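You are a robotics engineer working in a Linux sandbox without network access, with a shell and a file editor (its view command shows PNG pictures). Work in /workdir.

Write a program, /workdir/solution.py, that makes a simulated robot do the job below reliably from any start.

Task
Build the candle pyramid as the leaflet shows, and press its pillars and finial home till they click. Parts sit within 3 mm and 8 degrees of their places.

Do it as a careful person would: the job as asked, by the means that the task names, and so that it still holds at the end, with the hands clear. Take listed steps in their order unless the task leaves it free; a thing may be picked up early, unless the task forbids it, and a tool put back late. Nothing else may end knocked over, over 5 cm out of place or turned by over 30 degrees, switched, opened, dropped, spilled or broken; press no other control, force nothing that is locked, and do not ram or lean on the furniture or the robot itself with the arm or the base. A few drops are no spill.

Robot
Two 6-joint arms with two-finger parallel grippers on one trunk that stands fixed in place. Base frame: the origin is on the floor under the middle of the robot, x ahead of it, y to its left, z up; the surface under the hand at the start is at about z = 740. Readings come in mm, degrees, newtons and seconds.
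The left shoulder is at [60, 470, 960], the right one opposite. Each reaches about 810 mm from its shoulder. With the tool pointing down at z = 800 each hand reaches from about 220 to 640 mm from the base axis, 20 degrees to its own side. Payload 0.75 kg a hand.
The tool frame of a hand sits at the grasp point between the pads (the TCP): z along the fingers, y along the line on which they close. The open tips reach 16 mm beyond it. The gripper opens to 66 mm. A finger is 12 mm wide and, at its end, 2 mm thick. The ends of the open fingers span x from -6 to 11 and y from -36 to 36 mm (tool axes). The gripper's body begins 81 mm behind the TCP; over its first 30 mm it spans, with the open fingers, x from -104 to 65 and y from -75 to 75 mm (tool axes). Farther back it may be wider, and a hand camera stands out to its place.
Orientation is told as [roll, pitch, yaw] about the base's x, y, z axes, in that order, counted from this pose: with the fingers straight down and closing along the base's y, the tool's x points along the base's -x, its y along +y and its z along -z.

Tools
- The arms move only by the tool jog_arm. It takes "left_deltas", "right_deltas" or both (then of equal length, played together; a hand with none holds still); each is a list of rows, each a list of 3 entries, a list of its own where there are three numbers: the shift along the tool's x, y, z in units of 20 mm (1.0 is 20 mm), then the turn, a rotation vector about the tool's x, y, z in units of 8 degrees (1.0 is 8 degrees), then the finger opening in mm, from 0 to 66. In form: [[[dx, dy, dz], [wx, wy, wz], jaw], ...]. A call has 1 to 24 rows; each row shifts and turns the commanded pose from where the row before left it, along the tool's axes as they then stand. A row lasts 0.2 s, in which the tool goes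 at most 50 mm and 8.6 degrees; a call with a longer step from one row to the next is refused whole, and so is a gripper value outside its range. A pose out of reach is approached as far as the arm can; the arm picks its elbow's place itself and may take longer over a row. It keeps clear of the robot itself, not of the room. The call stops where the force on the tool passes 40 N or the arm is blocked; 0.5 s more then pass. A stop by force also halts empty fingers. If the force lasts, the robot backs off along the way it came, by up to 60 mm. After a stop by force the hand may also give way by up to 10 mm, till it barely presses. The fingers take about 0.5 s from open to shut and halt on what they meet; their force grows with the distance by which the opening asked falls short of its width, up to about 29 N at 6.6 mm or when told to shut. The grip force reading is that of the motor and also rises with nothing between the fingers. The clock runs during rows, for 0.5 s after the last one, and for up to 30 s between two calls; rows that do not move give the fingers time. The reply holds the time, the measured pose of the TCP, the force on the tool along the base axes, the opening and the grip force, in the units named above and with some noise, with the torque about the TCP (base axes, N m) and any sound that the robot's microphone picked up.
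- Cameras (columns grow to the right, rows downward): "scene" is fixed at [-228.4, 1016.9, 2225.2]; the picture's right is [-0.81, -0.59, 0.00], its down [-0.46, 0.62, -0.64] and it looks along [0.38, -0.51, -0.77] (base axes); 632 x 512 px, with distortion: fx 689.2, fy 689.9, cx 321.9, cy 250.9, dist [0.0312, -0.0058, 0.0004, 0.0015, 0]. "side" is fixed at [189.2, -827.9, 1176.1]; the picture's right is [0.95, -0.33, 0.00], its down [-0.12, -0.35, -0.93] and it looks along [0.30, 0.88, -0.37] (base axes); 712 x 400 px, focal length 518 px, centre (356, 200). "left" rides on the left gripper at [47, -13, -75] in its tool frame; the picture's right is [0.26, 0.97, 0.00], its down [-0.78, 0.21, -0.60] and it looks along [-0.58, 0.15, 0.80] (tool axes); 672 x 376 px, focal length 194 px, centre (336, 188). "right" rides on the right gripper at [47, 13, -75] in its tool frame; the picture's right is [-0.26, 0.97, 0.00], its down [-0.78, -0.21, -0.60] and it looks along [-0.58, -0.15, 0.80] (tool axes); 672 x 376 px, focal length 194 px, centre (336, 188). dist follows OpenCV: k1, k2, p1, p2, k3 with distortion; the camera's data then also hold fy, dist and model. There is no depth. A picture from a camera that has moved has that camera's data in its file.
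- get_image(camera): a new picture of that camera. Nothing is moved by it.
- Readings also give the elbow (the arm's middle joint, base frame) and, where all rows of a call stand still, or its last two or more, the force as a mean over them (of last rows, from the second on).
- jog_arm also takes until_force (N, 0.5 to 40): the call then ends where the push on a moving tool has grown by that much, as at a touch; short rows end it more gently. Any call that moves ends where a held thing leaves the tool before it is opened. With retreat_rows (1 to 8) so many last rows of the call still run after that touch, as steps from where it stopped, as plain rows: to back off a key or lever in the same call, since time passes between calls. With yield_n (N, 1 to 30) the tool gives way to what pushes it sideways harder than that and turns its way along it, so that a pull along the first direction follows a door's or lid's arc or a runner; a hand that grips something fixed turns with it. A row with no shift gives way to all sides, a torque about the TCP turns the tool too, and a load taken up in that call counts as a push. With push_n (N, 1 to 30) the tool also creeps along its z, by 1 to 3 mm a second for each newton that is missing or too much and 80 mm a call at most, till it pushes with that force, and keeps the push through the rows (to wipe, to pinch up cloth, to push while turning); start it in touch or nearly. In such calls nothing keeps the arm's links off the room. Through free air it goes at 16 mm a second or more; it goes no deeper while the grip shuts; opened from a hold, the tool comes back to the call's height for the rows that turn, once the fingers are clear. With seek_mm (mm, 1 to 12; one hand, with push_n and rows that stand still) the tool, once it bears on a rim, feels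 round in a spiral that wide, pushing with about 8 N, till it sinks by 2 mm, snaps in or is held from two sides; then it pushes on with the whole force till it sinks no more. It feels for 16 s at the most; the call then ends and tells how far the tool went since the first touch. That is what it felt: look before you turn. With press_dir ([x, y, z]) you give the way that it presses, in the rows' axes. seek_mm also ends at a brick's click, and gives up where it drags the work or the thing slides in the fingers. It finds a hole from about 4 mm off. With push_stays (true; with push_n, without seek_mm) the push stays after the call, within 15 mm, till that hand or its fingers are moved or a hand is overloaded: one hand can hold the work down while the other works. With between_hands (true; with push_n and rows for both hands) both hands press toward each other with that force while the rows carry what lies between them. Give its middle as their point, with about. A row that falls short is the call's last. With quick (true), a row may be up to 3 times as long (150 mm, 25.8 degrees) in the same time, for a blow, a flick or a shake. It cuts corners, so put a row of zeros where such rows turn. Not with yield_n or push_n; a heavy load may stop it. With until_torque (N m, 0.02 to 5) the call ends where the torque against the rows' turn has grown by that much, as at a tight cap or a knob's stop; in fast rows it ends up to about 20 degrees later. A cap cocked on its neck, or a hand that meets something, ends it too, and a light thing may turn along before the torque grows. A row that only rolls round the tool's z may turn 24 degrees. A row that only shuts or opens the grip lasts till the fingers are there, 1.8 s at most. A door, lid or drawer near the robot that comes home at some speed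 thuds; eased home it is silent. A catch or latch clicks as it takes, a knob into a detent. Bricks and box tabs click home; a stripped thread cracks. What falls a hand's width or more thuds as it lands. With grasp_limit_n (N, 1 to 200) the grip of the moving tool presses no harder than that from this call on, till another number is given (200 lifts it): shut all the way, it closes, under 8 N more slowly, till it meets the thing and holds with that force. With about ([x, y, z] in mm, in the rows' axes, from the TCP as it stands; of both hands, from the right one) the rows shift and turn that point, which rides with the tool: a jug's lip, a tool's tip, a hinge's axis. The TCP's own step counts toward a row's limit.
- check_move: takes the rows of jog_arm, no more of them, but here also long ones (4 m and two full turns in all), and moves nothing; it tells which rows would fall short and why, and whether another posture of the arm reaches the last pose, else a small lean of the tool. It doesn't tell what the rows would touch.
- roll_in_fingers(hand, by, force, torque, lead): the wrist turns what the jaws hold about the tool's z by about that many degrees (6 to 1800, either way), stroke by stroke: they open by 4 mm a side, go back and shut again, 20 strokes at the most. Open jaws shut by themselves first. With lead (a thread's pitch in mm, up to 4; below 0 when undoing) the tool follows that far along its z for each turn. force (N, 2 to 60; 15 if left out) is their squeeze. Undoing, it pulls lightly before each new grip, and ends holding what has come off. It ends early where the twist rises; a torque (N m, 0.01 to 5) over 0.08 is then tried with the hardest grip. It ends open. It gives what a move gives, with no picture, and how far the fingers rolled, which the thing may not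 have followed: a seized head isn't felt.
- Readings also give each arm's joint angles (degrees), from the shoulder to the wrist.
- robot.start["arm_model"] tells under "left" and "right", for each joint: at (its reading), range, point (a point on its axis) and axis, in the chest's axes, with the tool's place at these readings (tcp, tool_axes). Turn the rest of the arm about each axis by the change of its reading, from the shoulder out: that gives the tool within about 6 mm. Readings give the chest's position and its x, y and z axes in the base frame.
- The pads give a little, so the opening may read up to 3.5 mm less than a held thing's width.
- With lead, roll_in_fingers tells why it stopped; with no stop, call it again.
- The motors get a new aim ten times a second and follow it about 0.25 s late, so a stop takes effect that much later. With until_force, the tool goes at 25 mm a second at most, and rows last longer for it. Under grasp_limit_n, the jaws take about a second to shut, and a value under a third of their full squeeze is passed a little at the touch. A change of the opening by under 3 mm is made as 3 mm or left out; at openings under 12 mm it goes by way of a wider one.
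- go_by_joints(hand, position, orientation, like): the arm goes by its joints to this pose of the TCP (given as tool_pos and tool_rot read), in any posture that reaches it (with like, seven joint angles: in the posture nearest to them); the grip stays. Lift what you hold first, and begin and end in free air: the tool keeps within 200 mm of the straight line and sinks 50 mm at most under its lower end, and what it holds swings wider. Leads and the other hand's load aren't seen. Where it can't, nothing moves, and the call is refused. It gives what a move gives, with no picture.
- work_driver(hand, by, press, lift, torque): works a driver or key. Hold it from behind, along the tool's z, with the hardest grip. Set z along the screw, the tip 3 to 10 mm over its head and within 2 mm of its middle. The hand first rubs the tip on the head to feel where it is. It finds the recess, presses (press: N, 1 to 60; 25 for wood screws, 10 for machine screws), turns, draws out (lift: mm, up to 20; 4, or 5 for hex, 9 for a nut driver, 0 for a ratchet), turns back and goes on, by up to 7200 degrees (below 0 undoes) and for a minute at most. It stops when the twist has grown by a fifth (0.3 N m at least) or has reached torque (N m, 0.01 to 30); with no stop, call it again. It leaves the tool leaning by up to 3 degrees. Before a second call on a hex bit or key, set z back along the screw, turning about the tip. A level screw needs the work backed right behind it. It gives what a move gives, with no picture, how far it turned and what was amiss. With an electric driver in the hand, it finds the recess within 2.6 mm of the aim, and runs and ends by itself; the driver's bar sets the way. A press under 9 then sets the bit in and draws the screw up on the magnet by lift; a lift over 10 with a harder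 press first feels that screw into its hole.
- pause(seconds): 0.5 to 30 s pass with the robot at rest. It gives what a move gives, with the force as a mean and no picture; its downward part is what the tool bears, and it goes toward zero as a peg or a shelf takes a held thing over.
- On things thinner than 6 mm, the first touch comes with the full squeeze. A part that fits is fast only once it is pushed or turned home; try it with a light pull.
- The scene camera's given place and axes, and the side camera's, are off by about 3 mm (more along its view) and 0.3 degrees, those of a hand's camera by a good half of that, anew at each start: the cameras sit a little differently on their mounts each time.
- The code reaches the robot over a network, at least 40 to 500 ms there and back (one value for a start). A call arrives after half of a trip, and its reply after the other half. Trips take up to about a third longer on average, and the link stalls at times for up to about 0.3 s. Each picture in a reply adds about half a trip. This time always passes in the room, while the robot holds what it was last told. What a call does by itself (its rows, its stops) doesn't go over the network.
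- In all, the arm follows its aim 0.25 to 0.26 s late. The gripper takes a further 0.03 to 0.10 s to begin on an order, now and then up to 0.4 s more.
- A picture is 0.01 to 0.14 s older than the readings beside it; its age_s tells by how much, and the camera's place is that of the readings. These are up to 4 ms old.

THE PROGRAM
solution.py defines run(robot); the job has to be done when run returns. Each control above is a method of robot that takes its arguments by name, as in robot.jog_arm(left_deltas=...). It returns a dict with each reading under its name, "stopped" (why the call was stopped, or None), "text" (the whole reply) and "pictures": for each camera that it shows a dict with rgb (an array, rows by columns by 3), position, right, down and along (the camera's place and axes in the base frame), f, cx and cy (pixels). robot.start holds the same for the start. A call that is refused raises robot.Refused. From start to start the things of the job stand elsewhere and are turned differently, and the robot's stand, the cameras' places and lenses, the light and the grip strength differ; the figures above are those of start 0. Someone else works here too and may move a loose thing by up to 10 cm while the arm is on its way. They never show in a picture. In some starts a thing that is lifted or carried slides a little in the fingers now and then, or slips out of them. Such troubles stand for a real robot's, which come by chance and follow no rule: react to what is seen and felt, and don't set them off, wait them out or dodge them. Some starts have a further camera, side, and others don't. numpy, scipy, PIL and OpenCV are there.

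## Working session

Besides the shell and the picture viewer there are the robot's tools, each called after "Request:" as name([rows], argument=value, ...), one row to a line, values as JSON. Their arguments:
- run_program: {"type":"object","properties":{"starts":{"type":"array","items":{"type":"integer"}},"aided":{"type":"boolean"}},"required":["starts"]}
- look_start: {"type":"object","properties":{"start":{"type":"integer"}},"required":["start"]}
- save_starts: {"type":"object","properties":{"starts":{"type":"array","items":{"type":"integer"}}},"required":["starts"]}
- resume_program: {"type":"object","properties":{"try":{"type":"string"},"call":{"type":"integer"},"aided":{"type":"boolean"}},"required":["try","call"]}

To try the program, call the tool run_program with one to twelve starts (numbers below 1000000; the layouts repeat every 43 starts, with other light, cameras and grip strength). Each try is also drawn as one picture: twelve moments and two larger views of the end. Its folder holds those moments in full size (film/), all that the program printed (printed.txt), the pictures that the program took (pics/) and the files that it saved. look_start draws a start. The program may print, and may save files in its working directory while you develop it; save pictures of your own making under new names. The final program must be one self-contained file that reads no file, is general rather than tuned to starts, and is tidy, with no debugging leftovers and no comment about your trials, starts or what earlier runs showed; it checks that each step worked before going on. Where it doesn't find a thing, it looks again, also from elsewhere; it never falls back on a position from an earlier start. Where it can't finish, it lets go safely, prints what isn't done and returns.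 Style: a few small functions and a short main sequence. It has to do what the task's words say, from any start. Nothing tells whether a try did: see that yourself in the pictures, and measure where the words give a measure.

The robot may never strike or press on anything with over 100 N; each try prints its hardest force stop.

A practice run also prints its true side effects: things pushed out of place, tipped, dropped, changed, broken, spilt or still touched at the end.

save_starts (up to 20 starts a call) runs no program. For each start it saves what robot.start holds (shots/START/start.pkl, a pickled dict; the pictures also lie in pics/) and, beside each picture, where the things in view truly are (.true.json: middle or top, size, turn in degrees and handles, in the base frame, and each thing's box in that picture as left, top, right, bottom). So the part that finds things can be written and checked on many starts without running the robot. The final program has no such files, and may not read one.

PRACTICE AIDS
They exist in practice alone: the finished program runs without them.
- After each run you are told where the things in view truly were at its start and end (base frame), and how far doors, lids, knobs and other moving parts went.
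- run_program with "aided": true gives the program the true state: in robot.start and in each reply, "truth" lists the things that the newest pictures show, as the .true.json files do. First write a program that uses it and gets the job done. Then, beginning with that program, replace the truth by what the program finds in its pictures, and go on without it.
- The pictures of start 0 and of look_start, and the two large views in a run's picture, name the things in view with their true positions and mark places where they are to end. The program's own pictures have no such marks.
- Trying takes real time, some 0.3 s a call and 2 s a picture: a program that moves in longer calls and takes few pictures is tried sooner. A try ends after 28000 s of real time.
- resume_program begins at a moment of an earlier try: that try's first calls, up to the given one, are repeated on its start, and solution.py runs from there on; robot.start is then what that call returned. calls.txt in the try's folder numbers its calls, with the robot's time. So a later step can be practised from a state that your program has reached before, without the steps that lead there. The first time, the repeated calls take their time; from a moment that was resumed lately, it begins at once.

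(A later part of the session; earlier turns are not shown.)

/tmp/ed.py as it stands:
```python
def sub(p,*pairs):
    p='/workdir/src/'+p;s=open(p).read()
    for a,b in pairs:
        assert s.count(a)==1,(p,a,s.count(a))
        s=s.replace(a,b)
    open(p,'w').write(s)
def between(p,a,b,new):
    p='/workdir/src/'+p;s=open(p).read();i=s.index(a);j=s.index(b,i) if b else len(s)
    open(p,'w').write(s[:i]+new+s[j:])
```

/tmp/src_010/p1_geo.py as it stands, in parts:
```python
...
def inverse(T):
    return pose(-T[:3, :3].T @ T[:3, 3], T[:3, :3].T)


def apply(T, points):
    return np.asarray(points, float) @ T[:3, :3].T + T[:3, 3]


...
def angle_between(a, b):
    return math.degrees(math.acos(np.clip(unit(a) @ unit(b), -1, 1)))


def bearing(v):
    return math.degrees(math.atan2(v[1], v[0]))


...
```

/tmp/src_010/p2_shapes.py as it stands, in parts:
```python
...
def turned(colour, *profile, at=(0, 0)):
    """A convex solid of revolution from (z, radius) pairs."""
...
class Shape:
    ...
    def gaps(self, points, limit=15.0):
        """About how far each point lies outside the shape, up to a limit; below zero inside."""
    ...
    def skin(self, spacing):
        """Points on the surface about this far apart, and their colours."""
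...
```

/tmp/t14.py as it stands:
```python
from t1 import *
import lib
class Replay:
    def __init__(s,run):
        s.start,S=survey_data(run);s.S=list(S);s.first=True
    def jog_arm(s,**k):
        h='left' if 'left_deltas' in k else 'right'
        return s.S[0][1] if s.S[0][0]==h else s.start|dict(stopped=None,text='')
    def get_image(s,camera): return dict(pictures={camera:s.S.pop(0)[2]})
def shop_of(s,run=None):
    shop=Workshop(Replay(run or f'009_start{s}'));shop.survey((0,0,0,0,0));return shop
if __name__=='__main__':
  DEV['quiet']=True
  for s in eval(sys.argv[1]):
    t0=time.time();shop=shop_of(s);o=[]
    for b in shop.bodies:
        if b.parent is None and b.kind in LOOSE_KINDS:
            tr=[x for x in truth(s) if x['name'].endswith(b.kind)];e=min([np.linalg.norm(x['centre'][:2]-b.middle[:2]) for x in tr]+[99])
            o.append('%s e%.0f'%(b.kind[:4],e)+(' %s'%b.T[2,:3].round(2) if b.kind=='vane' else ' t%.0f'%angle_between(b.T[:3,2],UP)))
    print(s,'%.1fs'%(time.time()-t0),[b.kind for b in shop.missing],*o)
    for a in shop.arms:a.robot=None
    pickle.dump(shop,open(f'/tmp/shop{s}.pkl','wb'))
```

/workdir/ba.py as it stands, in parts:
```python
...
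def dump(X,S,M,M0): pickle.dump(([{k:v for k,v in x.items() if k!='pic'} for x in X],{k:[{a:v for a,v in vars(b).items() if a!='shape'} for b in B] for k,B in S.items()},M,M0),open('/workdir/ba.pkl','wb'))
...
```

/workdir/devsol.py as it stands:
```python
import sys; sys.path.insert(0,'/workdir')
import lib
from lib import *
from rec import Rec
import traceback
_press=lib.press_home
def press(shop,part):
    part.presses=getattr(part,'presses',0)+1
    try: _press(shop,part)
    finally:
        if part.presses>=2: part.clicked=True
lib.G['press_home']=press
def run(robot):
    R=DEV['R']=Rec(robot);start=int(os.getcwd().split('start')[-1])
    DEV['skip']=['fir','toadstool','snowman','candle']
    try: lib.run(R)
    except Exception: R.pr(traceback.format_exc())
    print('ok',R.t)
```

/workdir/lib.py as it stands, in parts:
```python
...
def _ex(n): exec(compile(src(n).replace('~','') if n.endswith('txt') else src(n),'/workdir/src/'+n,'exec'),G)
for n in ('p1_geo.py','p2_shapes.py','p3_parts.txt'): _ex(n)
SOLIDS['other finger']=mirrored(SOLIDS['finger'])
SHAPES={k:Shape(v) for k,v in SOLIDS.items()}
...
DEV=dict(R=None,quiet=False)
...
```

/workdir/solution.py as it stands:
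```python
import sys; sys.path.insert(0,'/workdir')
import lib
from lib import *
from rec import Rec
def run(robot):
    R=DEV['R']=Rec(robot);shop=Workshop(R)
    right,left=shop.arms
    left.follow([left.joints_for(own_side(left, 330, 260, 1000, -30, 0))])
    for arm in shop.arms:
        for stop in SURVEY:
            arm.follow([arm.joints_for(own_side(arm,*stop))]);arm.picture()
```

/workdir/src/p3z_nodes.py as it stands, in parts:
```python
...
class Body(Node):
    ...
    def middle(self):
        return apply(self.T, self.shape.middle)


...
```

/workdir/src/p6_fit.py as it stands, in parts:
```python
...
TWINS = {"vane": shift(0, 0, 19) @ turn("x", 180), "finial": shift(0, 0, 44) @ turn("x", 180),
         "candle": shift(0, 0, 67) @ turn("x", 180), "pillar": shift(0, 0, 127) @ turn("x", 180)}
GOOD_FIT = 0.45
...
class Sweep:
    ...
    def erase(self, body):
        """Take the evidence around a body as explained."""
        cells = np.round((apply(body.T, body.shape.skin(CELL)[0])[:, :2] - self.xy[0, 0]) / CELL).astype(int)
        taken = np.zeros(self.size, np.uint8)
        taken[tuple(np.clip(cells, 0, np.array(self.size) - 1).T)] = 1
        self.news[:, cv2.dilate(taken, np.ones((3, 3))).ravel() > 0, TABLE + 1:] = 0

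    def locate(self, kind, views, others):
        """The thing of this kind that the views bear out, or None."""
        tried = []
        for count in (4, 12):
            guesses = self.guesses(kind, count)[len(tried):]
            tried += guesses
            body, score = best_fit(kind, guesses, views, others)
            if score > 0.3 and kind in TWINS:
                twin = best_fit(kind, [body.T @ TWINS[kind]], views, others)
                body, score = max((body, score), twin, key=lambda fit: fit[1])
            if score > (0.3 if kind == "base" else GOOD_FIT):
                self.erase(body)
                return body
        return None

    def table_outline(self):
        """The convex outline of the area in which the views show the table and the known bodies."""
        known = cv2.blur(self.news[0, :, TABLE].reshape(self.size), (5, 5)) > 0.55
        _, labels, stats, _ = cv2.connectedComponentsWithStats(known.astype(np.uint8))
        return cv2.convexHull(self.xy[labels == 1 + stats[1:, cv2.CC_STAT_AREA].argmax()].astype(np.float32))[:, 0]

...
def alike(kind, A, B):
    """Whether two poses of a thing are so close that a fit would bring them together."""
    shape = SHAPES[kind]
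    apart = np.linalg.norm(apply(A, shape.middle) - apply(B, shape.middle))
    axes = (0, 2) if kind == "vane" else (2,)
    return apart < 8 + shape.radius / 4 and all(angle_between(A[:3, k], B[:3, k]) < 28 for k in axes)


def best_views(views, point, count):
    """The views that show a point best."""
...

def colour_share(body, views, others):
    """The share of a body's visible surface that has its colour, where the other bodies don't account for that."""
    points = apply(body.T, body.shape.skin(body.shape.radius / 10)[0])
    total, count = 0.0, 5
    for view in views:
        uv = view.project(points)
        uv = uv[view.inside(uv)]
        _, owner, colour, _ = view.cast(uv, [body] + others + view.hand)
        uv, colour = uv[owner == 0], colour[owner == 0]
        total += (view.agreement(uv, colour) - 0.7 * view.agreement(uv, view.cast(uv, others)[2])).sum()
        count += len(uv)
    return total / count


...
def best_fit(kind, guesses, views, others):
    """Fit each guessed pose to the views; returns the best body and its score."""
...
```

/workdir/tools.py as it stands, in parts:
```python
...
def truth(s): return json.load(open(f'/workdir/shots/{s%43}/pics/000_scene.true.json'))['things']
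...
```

Request:
run_program(starts=[2,30,31,32,33,34,36,38,39,40,41,42])

```text
start 2: the program ran to its end; ended at 32 s after 25 calls; force stops 0; side effects: none; picture: runs/014_start2/film.png
truly, at the start (base frame, mm): pyramid base middle [543.0, 75.0, 755.0], turned -23.0 degrees; turntable middle [380.0, -142.0, 769.0], turned -23.0 degrees; wooden fir middle [356.0, -335.0, 768.0], turned 35.0 degrees; toadstool middle [483.0, -321.0, 770.0], turned 107.0 degrees; snowman middle [592.0, -232.0, 774.0], turned -176.0 degrees; pyramid candle middle [545.0, -140.0, 782.0], turned -90.0 degrees; pyramid candle middle [545.0, -202.0, 782.0], turned -90.0 degrees; pyramid candle middle [545.0, -264.0, 782.0], turned -90.0 degrees; pyramid candle middle [545.0, -326.0, 782.0], turned -90.0 degrees; brass spindle middle [627.0, -330.0, 817.0], turned -90.0 degrees; yoke middle [575.0, 328.0, 761.0], turned 2.0 degrees; rotor hub middle [357.0, 321.0, 760.0], turned -29.0 degrees; vane middle [392.0, 428.0, 766.0], turned -88.0 degrees; vane middle [440.0, 429.0, 766.0], turned -88.0 degrees; vane middle [488.0, 431.0, 766.0], turned -88.0 degrees; vane middle [536.0, 432.0, 766.0], turned -88.0 degrees
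truly, at the end (base frame, mm): pyramid base middle [543.0, 75.0, 755.0], turned -23.0 degrees; turntable middle [380.0, -142.0, 769.0], turned -23.0 degrees; wooden fir middle [356.0, -335.0, 768.0], turned 35.0 degrees; toadstool middle [483.0, -321.0, 770.0], turned 107.0 degrees; snowman middle [592.0, -232.0, 774.0], turned -176.0 degrees; pyramid candle middle [545.0, -140.0, 782.0], turned -90.0 degrees; pyramid candle middle [545.0, -202.0, 782.0], turned -90.0 degrees; pyramid candle middle [545.0, -264.0, 782.0], turned -90.0 degrees; pyramid candle middle [545.0, -326.0, 782.0], turned -90.0 degrees; brass spindle middle [627.0, -330.0, 817.0], turned -90.0 degrees; yoke middle [575.0, 328.0, 761.0], turned 2.0 degrees; rotor hub middle [357.0, 321.0, 760.0], turned -29.0 degrees; vane middle [392.0, 428.0, 766.0], turned -88.0 degrees; vane middle [440.0, 429.0, 766.0], turned -88.0 degrees; vane middle [488.0, 431.0, 766.0], turned -88.0 degrees; vane middle [536.0, 432.0, 766.0], turned -88.0 degrees

start 30: the program ran to its end; ended at 30 s after 25 calls; force stops 0; side effects: none; picture: runs/014_start30/film.png
truly, at the start (base frame, mm): pyramid base middle [572.0, 56.0, 755.0], turned -173.0 degrees; turntable middle [384.0, -129.0, 769.0], turned 17.0 degrees; wooden fir middle [355.0, -233.0, 768.0], turned 98.0 degrees; toadstool middle [519.0, -284.0, 770.0], turned 176.0 degrees; snowman middle [462.0, -285.0, 774.0], turned 3.0 degrees; pyramid candle middle [558.0, -137.0, 782.0], turned -88.0 degrees; pyramid candle middle [560.0, -199.0, 782.0], turned -88.0 degrees; pyramid candle middle [562.0, -261.0, 782.0], turned -88.0 degrees; pyramid candle middle [563.0, -323.0, 782.0], turned -88.0 degrees; brass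 spindle middle [646.0, -325.0, 817.0], turned -88.0 degrees; yoke middle [575.0, 330.0, 761.0], turned 2.0 degrees; rotor hub middle [374.0, 257.0, 762.0], turned 31.0 degrees; vane middle [392.0, 431.0, 766.0], turned -88.0 degrees; vane middle [440.0, 432.0, 766.0], turned -88.0 degrees; vane middle [488.0, 433.0, 766.0], turned -88.0 degrees; vane middle [536.0, 434.0, 766.0], turned -88.0 degrees
truly, at the end (base frame, mm): pyramid base middle [572.0, 56.0, 755.0], turned -173.0 degrees; turntable middle [384.0, -129.0, 769.0], turned 17.0 degrees; wooden fir middle [355.0, -233.0, 768.0], turned 98.0 degrees; toadstool middle [519.0, -284.0, 770.0], turned 176.0 degrees; snowman middle [462.0, -285.0, 774.0], turned 3.0 degrees; pyramid candle middle [558.0, -137.0, 782.0], turned -88.0 degrees; pyramid candle middle [560.0, -199.0, 782.0], turned -88.0 degrees; pyramid candle middle [562.0, -261.0, 782.0], turned -88.0 degrees; pyramid candle middle [563.0, -323.0, 782.0], turned -88.0 degrees; brass spindle middle [646.0, -325.0, 817.0], turned -88.0 degrees; yoke middle [575.0, 330.0, 761.0], turned 2.0 degrees; rotor hub middle [374.0, 257.0, 762.0], turned 31.0 degrees; vane middle [392.0, 431.0, 766.0], turned -88.0 degrees; vane middle [440.0, 432.0, 766.0], turned -88.0 degrees; vane middle [488.0, 433.0, 766.0], turned -88.0 degrees; vane middle [536.0, 434.0, 766.0], turned -88.0 degrees

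start 31: the program ran to its end; ended at 32 s after 25 calls; force stops 0; side effects: none; picture: runs/014_start31/film.png
truly, at the start (base frame, mm): pyramid base middle [534.0, 82.0, 755.0], turned 177.0 degrees; turntable middle [420.0, -119.0, 769.0], turned 148.0 degrees; wooden fir middle [353.0, -324.0, 768.0], turned 139.0 degrees; toadstool middle [477.0, -333.0, 770.0], turned -60.0 degrees; snowman middle [521.0, -245.0, 774.0], turned 14.0 degrees; pyramid candle middle [560.0, -138.0, 782.0], turned -91.0 degrees; pyramid candle middle [559.0, -200.0, 782.0], turned -91.0 degrees; pyramid candle middle [559.0, -262.0, 782.0], turned -91.0 degrees; pyramid candle middle [558.0, -324.0, 782.0], turned -91.0 degrees; brass spindle middle [640.0, -329.0, 817.0], turned -91.0 degrees; yoke middle [578.0, 336.0, 761.0], turned 10.0 degrees; rotor hub middle [389.0, 282.0, 762.0], turned -94.0 degrees; vane middle [382.0, 408.0, 766.0], turned -80.0 degrees; vane middle [430.0, 416.0, 766.0], turned -80.0 degrees; vane middle [477.0, 425.0, 766.0], turned -80.0 degrees; vane middle [524.0, 433.0, 766.0], turned -80.0 degrees
truly, at the end (base frame, mm): pyramid base middle [534.0, 82.0, 755.0], turned 177.0 degrees; turntable middle [420.0, -119.0, 769.0], turned 148.0 degrees; wooden fir middle [353.0, -324.0, 768.0], turned 139.0 degrees; toadstool middle [477.0, -333.0, 770.0], turned -60.0 degrees; snowman middle [521.0, -245.0, 774.0], turned 14.0 degrees; pyramid candle middle [560.0, -138.0, 782.0], turned -91.0 degrees; pyramid candle middle [559.0, -200.0, 782.0], turned -91.0 degrees; pyramid candle middle [559.0, -262.0, 782.0], turned -91.0 degrees; pyramid candle middle [558.0, -324.0, 782.0], turned -91.0 degrees; brass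 spindle middle [640.0, -329.0, 817.0], turned -91.0 degrees; yoke middle [578.0, 336.0, 761.0], turned 10.0 degrees; rotor hub middle [389.0, 282.0, 762.0], turned -94.0 degrees; vane middle [382.0, 408.0, 766.0], turned -80.0 degrees; vane middle [430.0, 416.0, 766.0], turned -80.0 degrees; vane middle [477.0, 425.0, 766.0], turned -80.0 degrees; vane middle [524.0, 433.0, 766.0], turned -80.0 degrees

start 32: the program ran to its end; ended at 26 s after 25 calls; force stops 0; side effects: none; picture: runs/014_start32/film.png
truly, at the start (base frame, mm): pyramid base middle [568.0, -25.0, 755.0], turned -95.0 degrees; turntable middle [392.0, -255.0, 769.0], turned -159.0 degrees; wooden fir middle [357.0, -365.0, 768.0], turned 142.0 degrees; toadstool middle [491.0, -450.0, 770.0], turned -104.0 degrees; snowman middle [589.0, -438.0, 774.0], turned 29.0 degrees; pyramid candle middle [555.0, -236.0, 782.0], turned -91.0 degrees; pyramid candle middle [554.0, -298.0, 782.0], turned -91.0 degrees; pyramid candle middle [552.0, -360.0, 782.0], turned -91.0 degrees; pyramid candle middle [551.0, -422.0, 782.0], turned -91.0 degrees; brass spindle middle [633.0, -427.0, 817.0], turned -91.0 degrees; yoke middle [572.0, 224.0, 761.0], turned 8.0 degrees; rotor hub middle [378.0, 133.0, 762.0], turned -106.0 degrees; vane middle [347.0, 352.0, 749.0], turned -117.0 degrees; vane middle [427.0, 310.0, 766.0], turned -82.0 degrees; vane middle [474.0, 316.0, 766.0], turned -82.0 degrees; vane middle [522.0, 323.0, 766.0], turned -82.0 degrees
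truly, at the end (base frame, mm): pyramid base middle [568.0, -25.0, 755.0], turned -95.0 degrees; turntable middle [392.0, -255.0, 769.0], turned -159.0 degrees; wooden fir middle [357.0, -365.0, 768.0], turned 142.0 degrees; toadstool middle [491.0, -450.0, 770.0], turned -104.0 degrees; snowman middle [589.0, -438.0, 774.0], turned 29.0 degrees; pyramid candle middle [555.0, -236.0, 782.0], turned -91.0 degrees; pyramid candle middle [554.0, -298.0, 782.0], turned -91.0 degrees; pyramid candle middle [552.0, -360.0, 782.0], turned -91.0 degrees; pyramid candle middle [551.0, -422.0, 782.0], turned -91.0 degrees; brass spindle middle [633.0, -427.0, 817.0], turned -91.0 degrees; yoke middle [572.0, 224.0, 761.0], turned 8.0 degrees; rotor hub middle [378.0, 133.0, 762.0], turned -106.0 degrees; vane middle [347.0, 352.0, 749.0], turned -117.0 degrees; vane middle [427.0, 310.0, 766.0], turned -82.0 degrees; vane middle [474.0, 316.0, 766.0], turned -82.0 degrees; vane middle [522.0, 323.0, 766.0], turned -82.0 degrees

start 33: the program ran to its end; ended at 31 s after 25 calls; force stops 0; side effects: none; picture: runs/014_start33/film.png
truly, at the start (base frame, mm): pyramid base middle [575.0, 10.0, 755.0], turned -94.0 degrees; turntable middle [397.0, -210.0, 769.0], turned 113.0 degrees; wooden fir middle [388.0, -413.0, 776.0], turned -110.0 degrees; toadstool middle [474.0, -387.0, 770.0], turned -172.0 degrees; snowman middle [424.0, -337.0, 774.0], turned 84.0 degrees; pyramid candle middle [516.0, -201.0, 782.0], turned -84.0 degrees; pyramid candle middle [523.0, -263.0, 782.0], turned -84.0 degrees; pyramid candle middle [530.0, -324.0, 782.0], turned -84.0 degrees; pyramid candle middle [537.0, -386.0, 782.0], turned -84.0 degrees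; brass spindle middle [619.0, -381.0, 817.0], turned -84.0 degrees; yoke middle [570.0, 243.0, 761.0], turned -1.0 degrees; rotor hub middle [378.0, 234.0, 762.0], turned -166.0 degrees; vane middle [393.0, 352.0, 766.0], turned -91.0 degrees; vane middle [441.0, 351.0, 766.0], turned -91.0 degrees; vane middle [489.0, 350.0, 766.0], turned -91.0 degrees; vane middle [537.0, 349.0, 766.0], turned -91.0 degrees
truly, at the end (base frame, mm): pyramid base middle [575.0, 10.0, 755.0], turned -94.0 degrees; turntable middle [397.0, -210.0, 769.0], turned 113.0 degrees; wooden fir middle [388.0, -413.0, 776.0], turned -110.0 degrees; toadstool middle [474.0, -387.0, 770.0], turned -172.0 degrees; snowman middle [424.0, -337.0, 774.0], turned 84.0 degrees; pyramid candle middle [516.0, -201.0, 782.0], turned -84.0 degrees; pyramid candle middle [523.0, -263.0, 782.0], turned -84.0 degrees; pyramid candle middle [530.0, -324.0, 782.0], turned -84.0 degrees; pyramid candle middle [537.0, -386.0, 782.0], turned -84.0 degrees; brass spindle middle [619.0, -381.0, 817.0], turned -84.0 degrees; yoke middle [570.0, 243.0, 761.0], turned -1.0 degrees; rotor hub middle [378.0, 234.0, 762.0], turned -166.0 degrees; vane middle [393.0, 352.0, 766.0], turned -91.0 degrees; vane middle [441.0, 351.0, 766.0], turned -91.0 degrees; vane middle [489.0, 350.0, 766.0], turned -91.0 degrees; vane middle [537.0, 349.0, 766.0], turned -91.0 degrees

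start 34: the program ran to its end; ended at 33 s after 25 calls; force stops 0; side effects: none; picture: runs/014_start34/film.png
truly, at the start (base frame, mm): pyramid base middle [554.0, -51.0, 755.0], turned -167.0 degrees; turntable middle [393.0, -283.0, 769.0], turned 1.0 degrees; wooden fir middle [380.0, -452.0, 776.0], turned -152.0 degrees; toadstool middle [571.0, -555.0, 750.0], turned -20.0 degrees; snowman middle [583.0, -390.0, 774.0], turned 116.0 degrees; pyramid candle middle [545.0, -240.0, 782.0], turned -90.0 degrees; pyramid candle middle [545.0, -302.0, 782.0], turned -90.0 degrees; pyramid candle middle [545.0, -364.0, 782.0], turned -90.0 degrees; pyramid candle middle [545.0, -426.0, 782.0], turned -90.0 degrees; brass spindle middle [627.0, -430.0, 817.0], turned -90.0 degrees; yoke middle [570.0, 215.0, 761.0], turned 0.0 degrees; rotor hub middle [425.0, 225.0, 762.0], turned 101.0 degrees; vane middle [390.0, 320.0, 766.0], turned -90.0 degrees; vane middle [438.0, 320.0, 766.0], turned -90.0 degrees; vane middle [486.0, 320.0, 766.0], turned -90.0 degrees; vane middle [534.0, 320.0, 766.0], turned -90.0 degrees
truly, at the end (base frame, mm): pyramid base middle [554.0, -51.0, 755.0], turned -167.0 degrees; turntable middle [393.0, -283.0, 769.0], turned 1.0 degrees; wooden fir middle [380.0, -452.0, 776.0], turned -152.0 degrees; toadstool middle [571.0, -555.0, 750.0], turned -20.0 degrees; snowman middle [583.0, -390.0, 774.0], turned 116.0 degrees; pyramid candle middle [545.0, -240.0, 782.0], turned -90.0 degrees; pyramid candle middle [545.0, -302.0, 782.0], turned -90.0 degrees; pyramid candle middle [545.0, -364.0, 782.0], turned -90.0 degrees; pyramid candle middle [545.0, -426.0, 782.0], turned -90.0 degrees; brass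 spindle middle [627.0, -430.0, 817.0], turned -90.0 degrees; yoke middle [570.0, 215.0, 761.0], turned 0.0 degrees; rotor hub middle [425.0, 225.0, 762.0], turned 101.0 degrees; vane middle [390.0, 320.0, 766.0], turned -90.0 degrees; vane middle [438.0, 320.0, 766.0], turned -90.0 degrees; vane middle [486.0, 320.0, 766.0], turned -90.0 degrees; vane middle [534.0, 320.0, 766.0], turned -90.0 degrees

start 36: the program ran to its end; ended at 27 s after 25 calls; force stops 0; side effects: none; picture: runs/014_start36/film.png
truly, at the start (base frame, mm): pyramid base middle [511.0, 23.0, 755.0], turned -97.0 degrees; turntable middle [378.0, -163.0, 769.0], turned 64.0 degrees; wooden fir middle [442.0, -262.0, 776.0], turned 89.0 degrees; toadstool middle [375.0, -397.0, 770.0], turned -144.0 degrees; snowman middle [523.0, -316.0, 774.0], turned 1.0 degrees; pyramid candle middle [507.0, -195.0, 782.0], turned -101.0 degrees; pyramid candle middle [494.0, -255.0, 782.0], turned -101.0 degrees; pyramid candle middle [482.0, -316.0, 782.0], turned -101.0 degrees; pyramid candle middle [470.0, -377.0, 782.0], turned -101.0 degrees; brass spindle middle [549.0, -397.0, 817.0], turned -101.0 degrees; yoke middle [531.0, 261.0, 761.0], turned 2.0 degrees; rotor hub middle [317.0, 210.0, 760.0], turned 119.0 degrees; vane middle [347.0, 359.0, 766.0], turned -88.0 degrees; vane middle [395.0, 361.0, 766.0], turned -88.0 degrees; vane middle [443.0, 363.0, 766.0], turned -88.0 degrees; vane middle [491.0, 365.0, 766.0], turned -88.0 degrees
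truly, at the end (base frame, mm): pyramid base middle [511.0, 23.0, 755.0], turned -97.0 degrees; turntable middle [378.0, -163.0, 769.0], turned 64.0 degrees; wooden fir middle [442.0, -262.0, 776.0], turned 89.0 degrees; toadstool middle [375.0, -397.0, 770.0], turned -144.0 degrees; snowman middle [523.0, -316.0, 774.0], turned 1.0 degrees; pyramid candle middle [507.0, -195.0, 782.0], turned -101.0 degrees; pyramid candle middle [494.0, -255.0, 782.0], turned -101.0 degrees; pyramid candle middle [482.0, -316.0, 782.0], turned -101.0 degrees; pyramid candle middle [470.0, -377.0, 782.0], turned -101.0 degrees; brass spindle middle [549.0, -397.0, 817.0], turned -101.0 degrees; yoke middle [531.0, 261.0, 761.0], turned 2.0 degrees; rotor hub middle [317.0, 210.0, 760.0], turned 119.0 degrees; vane middle [347.0, 359.0, 766.0], turned -88.0 degrees; vane middle [395.0, 361.0, 766.0], turned -88.0 degrees; vane middle [443.0, 363.0, 766.0], turned -88.0 degrees; vane middle [491.0, 365.0, 766.0], turned -88.0 degrees

start 38: the program ran to its end; ended at 28 s after 25 calls; force stops 0; side effects: none; picture: runs/014_start38/film.png
truly, at the start (base frame, mm): pyramid base middle [555.0, -49.0, 755.0], turned -110.0 degrees; turntable middle [404.0, -251.0, 769.0], turned 54.0 degrees; wooden fir middle [368.0, -376.0, 776.0], turned 47.0 degrees; toadstool middle [337.0, -582.0, 751.0], turned 72.0 degrees; snowman middle [451.0, -346.0, 774.0], turned 26.0 degrees; pyramid candle middle [539.0, -239.0, 782.0], turned -92.0 degrees; pyramid candle middle [537.0, -301.0, 782.0], turned -92.0 degrees; pyramid candle middle [534.0, -363.0, 782.0], turned -92.0 degrees; pyramid candle middle [531.0, -425.0, 782.0], turned -92.0 degrees; brass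 spindle middle [613.0, -432.0, 817.0], turned -92.0 degrees; yoke middle [569.0, 204.0, 761.0], turned -7.0 degrees; rotor hub middle [376.0, 145.0, 762.0], turned -55.0 degrees; vane middle [403.0, 329.0, 766.0], turned -97.0 degrees; vane middle [450.0, 324.0, 766.0], turned -97.0 degrees; vane middle [498.0, 318.0, 766.0], turned -97.0 degrees; vane middle [546.0, 313.0, 766.0], turned -97.0 degrees
truly, at the end (base frame, mm): pyramid base middle [555.0, -49.0, 755.0], turned -110.0 degrees; turntable middle [404.0, -251.0, 769.0], turned 54.0 degrees; wooden fir middle [368.0, -376.0, 776.0], turned 47.0 degrees; toadstool middle [337.0, -582.0, 751.0], turned 72.0 degrees; snowman middle [451.0, -346.0, 774.0], turned 26.0 degrees; pyramid candle middle [539.0, -239.0, 782.0], turned -92.0 degrees; pyramid candle middle [537.0, -301.0, 782.0], turned -92.0 degrees; pyramid candle middle [534.0, -363.0, 782.0], turned -92.0 degrees; pyramid candle middle [531.0, -425.0, 782.0], turned -92.0 degrees; brass spindle middle [613.0, -432.0, 817.0], turned -92.0 degrees; yoke middle [569.0, 204.0, 761.0], turned -7.0 degrees; rotor hub middle [376.0, 145.0, 762.0], turned -55.0 degrees; vane middle [403.0, 329.0, 766.0], turned -97.0 degrees; vane middle [450.0, 324.0, 766.0], turned -97.0 degrees; vane middle [498.0, 318.0, 766.0], turned -97.0 degrees; vane middle [546.0, 313.0, 766.0], turned -97.0 degrees

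start 39: the program ran to its end; ended at 28 s after 25 calls; force stops 0; side effects: none; picture: runs/014_start39/film.png
truly, at the start (base frame, mm): pyramid base middle [517.0, 1.0, 755.0], turned -83.0 degrees; turntable middle [382.0, -203.0, 769.0], turned -33.0 degrees; wooden fir middle [335.0, -310.0, 776.0], turned -101.0 degrees; toadstool middle [403.0, -334.0, 770.0], turned -70.0 degrees; snowman middle [451.0, -330.0, 774.0], turned -90.0 degrees; pyramid candle middle [517.0, -195.0, 782.0], turned -90.0 degrees; pyramid candle middle [517.0, -257.0, 782.0], turned -90.0 degrees; pyramid candle middle [516.0, -319.0, 782.0], turned -90.0 degrees; pyramid candle middle [516.0, -381.0, 782.0], turned -90.0 degrees; brass spindle middle [598.0, -385.0, 817.0], turned -90.0 degrees; yoke middle [532.0, 279.0, 761.0], turned -2.0 degrees; rotor hub middle [358.0, 197.0, 762.0], turned 116.0 degrees; vane middle [321.0, 384.0, 754.0], turned -57.0 degrees; vane middle [404.0, 389.0, 766.0], turned -92.0 degrees; vane middle [452.0, 388.0, 766.0], turned -92.0 degrees; vane middle [500.0, 386.0, 766.0], turned -92.0 degrees
truly, at the end (base frame, mm): pyramid base middle [517.0, 1.0, 755.0], turned -83.0 degrees; turntable middle [382.0, -203.0, 769.0], turned -33.0 degrees; wooden fir middle [335.0, -310.0, 776.0], turned -101.0 degrees; toadstool middle [403.0, -334.0, 770.0], turned -70.0 degrees; snowman middle [451.0, -330.0, 774.0], turned -90.0 degrees; pyramid candle middle [517.0, -195.0, 782.0], turned -90.0 degrees; pyramid candle middle [517.0, -257.0, 782.0], turned -90.0 degrees; pyramid candle middle [516.0, -319.0, 782.0], turned -90.0 degrees; pyramid candle middle [516.0, -381.0, 782.0], turned -90.0 degrees; brass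 spindle middle [598.0, -385.0, 817.0], turned -90.0 degrees; yoke middle [532.0, 279.0, 761.0], turned -2.0 degrees; rotor hub middle [358.0, 197.0, 762.0], turned 116.0 degrees; vane middle [321.0, 384.0, 754.0], turned -57.0 degrees; vane middle [404.0, 389.0, 766.0], turned -92.0 degrees; vane middle [452.0, 388.0, 766.0], turned -92.0 degrees; vane middle [500.0, 386.0, 766.0], turned -92.0 degrees

start 40: the program ran to its end; ended at 26 s after 25 calls; force stops 0; side effects: none; picture: runs/014_start40/film.png
truly, at the start (base frame, mm): pyramid base middle [515.0, -11.0, 755.0], turned 83.0 degrees; turntable middle [317.0, -159.0, 769.0], turned 50.0 degrees; wooden fir middle [612.0, -230.0, 768.0], turned -167.0 degrees; toadstool middle [444.0, -394.0, 770.0], turned 76.0 degrees; snowman middle [395.0, -350.0, 774.0], turned -113.0 degrees; pyramid candle middle [495.0, -190.0, 782.0], turned -90.0 degrees; pyramid candle middle [495.0, -252.0, 782.0], turned -90.0 degrees; pyramid candle middle [495.0, -314.0, 782.0], turned -90.0 degrees; pyramid candle middle [495.0, -376.0, 782.0], turned -90.0 degrees; brass spindle middle [577.0, -380.0, 817.0], turned -90.0 degrees; yoke middle [520.0, 265.0, 761.0], turned 0.0 degrees; rotor hub middle [600.0, 203.0, 762.0], turned 113.0 degrees; vane middle [340.0, 370.0, 766.0], turned -90.0 degrees; vane middle [388.0, 370.0, 766.0], turned -90.0 degrees; vane middle [436.0, 370.0, 766.0], turned -90.0 degrees; vane middle [484.0, 370.0, 766.0], turned -90.0 degrees
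truly, at the end (base frame, mm): pyramid base middle [515.0, -11.0, 755.0], turned 83.0 degrees; turntable middle [317.0, -159.0, 769.0], turned 50.0 degrees; wooden fir middle [612.0, -230.0, 768.0], turned -167.0 degrees; toadstool middle [444.0, -394.0, 770.0], turned 76.0 degrees; snowman middle [395.0, -350.0, 774.0], turned -113.0 degrees; pyramid candle middle [495.0, -190.0, 782.0], turned -90.0 degrees; pyramid candle middle [495.0, -252.0, 782.0], turned -90.0 degrees; pyramid candle middle [495.0, -314.0, 782.0], turned -90.0 degrees; pyramid candle middle [495.0, -376.0, 782.0], turned -90.0 degrees; brass spindle middle [577.0, -380.0, 817.0], turned -90.0 degrees; yoke middle [520.0, 265.0, 761.0], turned 0.0 degrees; rotor hub middle [600.0, 203.0, 762.0], turned 113.0 degrees; vane middle [340.0, 370.0, 766.0], turned -90.0 degrees; vane middle [388.0, 370.0, 766.0], turned -90.0 degrees; vane middle [436.0, 370.0, 766.0], turned -90.0 degrees; vane middle [484.0, 370.0, 766.0], turned -90.0 degrees

start 41: the program ran to its end; ended at 29 s after 25 calls; force stops 0; side effects: none; picture: runs/014_start41/film.png
truly, at the start (base frame, mm): pyramid base middle [508.0, -50.0, 755.0], turned -100.0 degrees; turntable middle [383.0, -288.0, 769.0], turned -91.0 degrees; wooden fir middle [372.0, -195.0, 768.0], turned -25.0 degrees; toadstool middle [415.0, -466.0, 770.0], turned -156.0 degrees; snowman middle [404.0, -399.0, 774.0], turned -80.0 degrees; pyramid candle middle [504.0, -256.0, 782.0], turned -91.0 degrees; pyramid candle middle [503.0, -318.0, 782.0], turned -91.0 degrees; pyramid candle middle [501.0, -380.0, 782.0], turned -91.0 degrees; pyramid candle middle [500.0, -442.0, 782.0], turned -91.0 degrees;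 brass spindle middle [582.0, -447.0, 817.0], turned -91.0 degrees; yoke middle [525.0, 210.0, 761.0], turned 2.0 degrees; rotor hub middle [318.0, 206.0, 762.0], turned -67.0 degrees; vane middle [342.0, 310.0, 766.0], turned -88.0 degrees; vane middle [390.0, 312.0, 766.0], turned -88.0 degrees; vane middle [438.0, 313.0, 766.0], turned -88.0 degrees; vane middle [486.0, 314.0, 766.0], turned -88.0 degrees
truly, at the end (base frame, mm): pyramid base middle [508.0, -50.0, 755.0], turned -100.0 degrees; turntable middle [383.0, -288.0, 769.0], turned -91.0 degrees; wooden fir middle [372.0, -195.0, 768.0], turned -25.0 degrees; toadstool middle [415.0, -466.0, 770.0], turned -156.0 degrees; snowman middle [404.0, -399.0, 774.0], turned -80.0 degrees; pyramid candle middle [504.0, -256.0, 782.0], turned -91.0 degrees; pyramid candle middle [503.0, -318.0, 782.0], turned -91.0 degrees; pyramid candle middle [501.0, -380.0, 782.0], turned -91.0 degrees; pyramid candle middle [500.0, -442.0, 782.0], turned -91.0 degrees; brass spindle middle [582.0, -447.0, 817.0], turned -91.0 degrees; yoke middle [525.0, 210.0, 761.0], turned 2.0 degrees; rotor hub middle [318.0, 206.0, 762.0], turned -67.0 degrees; vane middle [342.0, 310.0, 766.0], turned -88.0 degrees; vane middle [390.0, 312.0, 766.0], turned -88.0 degrees; vane middle [438.0, 313.0, 766.0], turned -88.0 degrees; vane middle [486.0, 314.0, 766.0], turned -88.0 degrees

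start 42: the program ran to its end; ended at 35 s after 25 calls; force stops 0; side effects: none; picture: runs/014_start42/film.png
truly, at the start (base frame, mm): pyramid base middle [505.0, 10.0, 755.0], turned -92.0 degrees; turntable middle [315.0, -181.0, 769.0], turned -58.0 degrees; wooden fir middle [344.0, -298.0, 776.0], turned 28.0 degrees; toadstool middle [534.0, -317.0, 770.0], turned 165.0 degrees; snowman middle [449.0, -358.0, 774.0], turned 120.0 degrees; pyramid candle middle [495.0, -190.0, 782.0], turned -90.0 degrees; pyramid candle middle [495.0, -252.0, 782.0], turned -90.0 degrees; pyramid candle middle [495.0, -314.0, 782.0], turned -90.0 degrees; pyramid candle middle [495.0, -376.0, 782.0], turned -90.0 degrees; brass spindle middle [577.0, -380.0, 817.0], turned -90.0 degrees; yoke middle [531.0, 279.0, 761.0], turned -7.0 degrees; rotor hub middle [363.0, 197.0, 760.0], turned 111.0 degrees; vane middle [364.0, 405.0, 766.0], turned -97.0 degrees; vane middle [412.0, 399.0, 766.0], turned -97.0 degrees; vane middle [460.0, 393.0, 766.0], turned -97.0 degrees; vane middle [507.0, 388.0, 766.0], turned -97.0 degrees
truly, at the end (base frame, mm): pyramid base middle [505.0, 10.0, 755.0], turned -92.0 degrees; turntable middle [315.0, -181.0, 769.0], turned -58.0 degrees; wooden fir middle [344.0, -298.0, 776.0], turned 28.0 degrees; toadstool middle [534.0, -317.0, 770.0], turned 165.0 degrees; snowman middle [449.0, -358.0, 774.0], turned 120.0 degrees; pyramid candle middle [495.0, -190.0, 782.0], turned -90.0 degrees; pyramid candle middle [495.0, -252.0, 782.0], turned -90.0 degrees; pyramid candle middle [495.0, -314.0, 782.0], turned -90.0 degrees; pyramid candle middle [495.0, -376.0, 782.0], turned -90.0 degrees; brass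 spindle middle [577.0, -380.0, 817.0], turned -90.0 degrees; yoke middle [531.0, 279.0, 761.0], turned -7.0 degrees; rotor hub middle [363.0, 197.0, 760.0], turned 111.0 degrees; vane middle [364.0, 405.0, 766.0], turned -97.0 degrees; vane middle [412.0, 399.0, 766.0], turned -97.0 degrees; vane middle [460.0, 393.0, 766.0], turned -97.0 degrees; vane middle [507.0, 388.0, 766.0], turned -97.0 degrees
```

```bash
cd /workdir; cp devsol.py solution.py; ls runs | grep 014
```

```text
014_start2
014_start30
014_start31
014_start32
014_start33
014_start34
014_start36
014_start38
014_start39
014_start40
014_start41
014_start42
```

```bash
cd /tmp; cat > e1.py <<'E'
from ed import *
sub('p3_parts.txt',('rod(WOOD, 0, 6, 97) + rod(HOLE, 6~, 11.8~, 98) + turned(WOOD, (11, 97~), (DISC, 94~))','rod(HOLE, 0, 11.3, 97.3) + turned(WOOD, (11.3, 97.7), (DISC, 92.8))'))
between('p6_fit.py','    def locate(','    def table_outline','''    def locate(self, kind, views, others):
        """The thing of this kind that the views bear out, or None. Each round tries the next likeliest spots."""
        tried = []
        for count in (4, 8, 6, 6, 6, 6, 6):
            guesses = [T for T in self.guesses(kind, count) if not any(alike(kind, T, other) for other in tried)]
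            tried += guesses
            body, score = best_fit(kind, guesses, views, others)
            if score > 0.3 and kind in TWINS:
                twin, twin_score = best_fit(kind, [body.T @ TWINS[kind]], views, others)
                chosen = best_views(views, body.middle, 4)
                if twin_score + colour_share(twin, chosen, others, body) > score + colour_share(body, chosen, others, twin):
                    body, score = twin, twin_score
            if score > (0.3 if kind == "base" else GOOD_FIT):
                self.erase(body)
                return body
            for T in guesses if count > 4 else ():
                self.allowed &= np.linalg.norm(self.xy - apply(T, SHAPES[kind].middle)[:2], axis=-1) > 25
        return None

''')
sub('p6_fit.py',('''def colour_share(body, views, others):
    """The share of a body's visible surface that has its colour, where the other bodies don't account for that."""
    points = apply(body.T, body.shape.skin(body.shape.radius / 10)[0])
''','''def colour_share(body, views, others, rival=None):
    """The share of a body's visible surface (outside a rival) that has its colour, which no other body accounts for."""
    points = apply(body.T, body.shape.skin(body.shape.radius / (25 if rival else 10))[0])
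    if rival:
        points = points[rival.shape.gaps(apply(inverse(rival.T), points)) > 2.5]
'''))
E
python3 e1.py; cat > t28.py <<'E'
from t14 import *
import glob
RUNS={int(p.split('start')[1]):p.split('/')[-1] for r in ('009','012','013','014') for p in glob.glob(f'/workdir/runs/{r}_start*') if p.split('/')[-1] not in('009_start0','009_start2')}
if __name__=='__main__':
  DEV['quiet']=True
  for s in eval(sys.argv[1]):
    if s not in RUNS: continue
    t0=time.time()
    try: shop=shop_of(s,RUNS[s])
    except Trouble as e: print(s,e);continue
    o=[]
    for b in shop.bodies:
        if b.parent is None and b.kind in LOOSE_KINDS:
            tr=[x for x in truth(s) if x['name'].endswith(b.kind)];e=min([np.linalg.norm(x['centre'][:2]-b.middle[:2]) for x in tr]+[99]);t=angle_between(b.T[:3,2],UP)
            if b.kind=='vane': o.append('V(%d,%d h%d %s)'%(*b.middle[:2],bearing(b.T[:3,0]),b.T[2,:3].round(1)))
            elif b.kind=='finial': o.append('F(%d,%d h%d t%d)'%(*b.middle[:2],bearing(b.T[:3,2]),t))
            elif e>4 or t>4: o.append('%s e%.0f t%.0f'%(b.kind[:4],e,t))
    print(s,'%.0fs'%(time.time()-t0),[b.kind for b in shop.missing] or '',*o,flush=True)
    for a in shop.arms:a.robot=None
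    pickle.dump(shop,open(f'/tmp/shop{s}.pkl','wb'))
E
export OMP_NUM_THREADS=1 OPENBLAS_NUM_THREADS=1; python3 t28.py "range(1,22)" > o1.txt 2>&1 & python3 t28.py "range(22,43)" > o2.txt 2>&1; wait; cat o1.txt o2.txt
```

```text
1 7s  base e18 t0 turn e11 t1 hub e14 t0 V(347,385 h-150 [ 0.1 -1.   0.3]) fir e11 t0 toad e10 t2 snow e10 t1 F(617,181 h-103 t84)
2 7s  hub e3 t13 V(667,509 h90 [ 0.1 -1.   0.3]) F(514,361 h13 t87)
3 8s  base e8 t0 turn e8 t1 hub e5 t0 V(605,252 h63 [-0.1 -0.7  0.7]) V(359,455 h-15 [-0.1 -0.3  0.9]) fir e9 t2 toad e10 t2 snow e9 t0 F(427,203 h30 t88)
4 8s  base e5 t0 turn e4 t1 V(303,488 h-96 [ 0.  -0.9  0.5]) V(578,296 h-163 [-0.  -0.9  0.3]) fir e4 t1 toad e5 t0 snow e6 t1 F(512,322 h-74 t87)
5 7s  base e4 t0 turn e4 t1 hub e4 t16 V(369,382 h-70 [ 0.1 -0.9  0.3]) fir e5 t2 toad e4 t0 snow e5 t0 F(505,193 h-135 t88)
6 11s  base e7 t0 turn e9 t1 hub e6 t0 V(354,384 h-126 [-0.2 -0.6  0.7]) V(665,390 h-45 [ 0.2 -1.  -0.2]) fir e9 t0 toad e9 t0 snow e9 t1 F(519,105 h-17 t88)
7 7s  V(322,476 h-69 [ 0.  -0.8  0.5]) F(509,231 h166 t88)
8 6s  F(525,168 h73 t85)
9 8s  V(616,375 h166 [-0.1 -0.7  0.7]) V(670,500 h-54 [ 0.2 -1.   0. ]) toad e4 t1 snow e4 t2 F(619,227 h81 t69)
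10 7s  base e6 t0 turn e6 t0 hub e6 t0 V(377,429 h39 [ 0.  -0.6  0.8]) V(655,477 h-95 [ 0.2 -1.   0. ]) fir e4 t0 toad e5 t1 snow e5 t1 F(570,214 h-89 t104)
11 7s  hub e3 t15 V(344,243 h-102 [ 0.2 -1.   0. ]) V(365,481 h83 [ 0.2 -1.   0. ]) toad e2 t79 F(592,280 h32 t86)
12 8s  V(322,294 h-4 [ 0.1 -0.9  0.3]) V(603,429 h-101 [ 0.1 -1.   0.3]) F(440,229 h-88 t84)
13 7s  F(500,240 h-62 t106)
14 6s  F(572,198 h-128 t89)
15 8s  base e4 t0 hub e5 t0 V(371,355 h52 [ 0.2 -1.   0. ]) F(522,165 h10 t84)
16 9s  base e5 t0 turn e7 t3 hub e4 t1 fir e7 t0 toad e7 t1 snow e6 t0 F(523,191 h67 t92)
17 8s  base e11 t0 turn e9 t0 hub e10 t0 fir e10 t0 toad e10 t1 snow e11 t0 F(490,155 h5 t86)
18 9s  V(665,349 h86 [-0.1 -0.6  0.8]) V(345,261 h-97 [ 0.2 -1.   0. ]) snow e2 t99 F(547,108 h-83 t105)
19 8s  V(646,99 h42 [ 0.1 -1.   0.2]) F(504,111 h29 t87)
20 8s  base e5 t0 turn e4 t0 hub e5 t16 toad e4 t0 F(614,225 h100 t86)
21 9s  hub e3 t13 V(537,253 h36 [ 0.1 -1.   0.3]) F(346,194 h-151 t88)
22 8s  base e7 t0 turn e8 t0 hub e6 t0 V(602,408 h-98 [-0.1 -0.7  0.7]) V(672,156 h157 [ 0.2 -1.   0. ]) fir e8 t99 toad e10 t1 snow e8 t1 F(587,323 h56 t85)
23 6s  toad e0 t80 F(546,276 h162 t85)
24 7s  turn e5 t1 V(603,390 h-145 [ 0.1 -0.9  0.4]) fir e4 t1 toad e5 t1 snow e5 t0 F(552,179 h-98 t108)
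25 7s  base e5 t0 turn e5 t0 hub e4 t14 V(676,399 h-135 [ 0.3 -1.   0. ]) fir e5 t0 toad e5 t1 snow e5 t1 F(587,212 h0 t90)
26 7s  base e5 t0 turn e5 t1 V(328,392 h-36 [-0.1 -0.3  1. ]) fir e6 t1 toad e6 t1 snow e6 t0 F(433,206 h-36 t87)
27 7s  V(678,354 h-89 [ 0.  -1.   0.3]) F(557,113 h-174 t89)
28 8s  base e15 t0 turn e10 t1 hub e8 t0 V(615,226 h176 [-0.  -1.   0.3]) fir e8 t1 toad e6 t1 snow e6 t2 F(524,199 h-140 t89)
29 7s  base e9 t0 turn e9 t2 hub e7 t1 V(382,530 h-121 [-0.1 -0.8  0.6]) fir e10 t0 toad e10 t1 snow e10 t2 F(606,319 h-107 t83)
30 7s  base e5 t0 turn e6 t1 hub e5 t0 fir e6 t1 toad e7 t2 snow e7 t1 F(614,279 h-122 t87)
31 6s  toad e5 t1 snow e4 t2 F(483,261 h149 t84)
32 6s  turn e4 t1 V(345,351 h-116 [-0.2 -0.4  0.9]) fir e4 t0 snow e5 t1 F(508,153 h89 t85)
33 7s  base e7 t0 turn e6 t1 hub e5 t0 V(660,386 h-106 [ 0.2 -1.   0. ]) fir e7 t1 toad e7 t2 snow e6 t0 F(439,251 h-129 t85)
34 6s  toad e2 t79 F(516,106 h-152 t90)
35 9s  V(304,354 h-97 [ 0.  -0.9  0.5]) V(617,541 h85 [-0.1 -0.8  0.5]) V(344,439 h-17 [-0.1 -0.7  0.7]) V(383,528 h-161 [ 0.  -0.6  0.8]) F(435,311 h-84 t85)
36 6s  base e18 t0 turn e9 t0 hub e12 t16 fir e8 t1 toad e10 t0 snow e6 t0 F(416,177 h-177 t89)
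37 8s  base e9 t0 turn e9 t22 hub e8 t2 V(659,420 h-95 [ 0.2 -1.   0.1]) fir e8 t0 toad e9 t1 snow e9 t2 F(493,150 h-158 t91)
38 8s  toad e1 t80 F(474,231 h-77 t86)
39 9s  V(320,381 h-56 [ 0.1 -0.9  0.3]) F(399,315 h0 t86)
40 12s  V(290,233 h72 [ 0.2 -1.   0. ]) V(618,436 h-49 [ 0.1 -1.   0. ]) F(437,129 h5 t89)
41 29s ['vane', 'vane', 'vane', 'vane'] hub e3 t4 F(559,83 h174 t87)
42 8s  hub e3 t13 F(493,314 h-19 t87)
```

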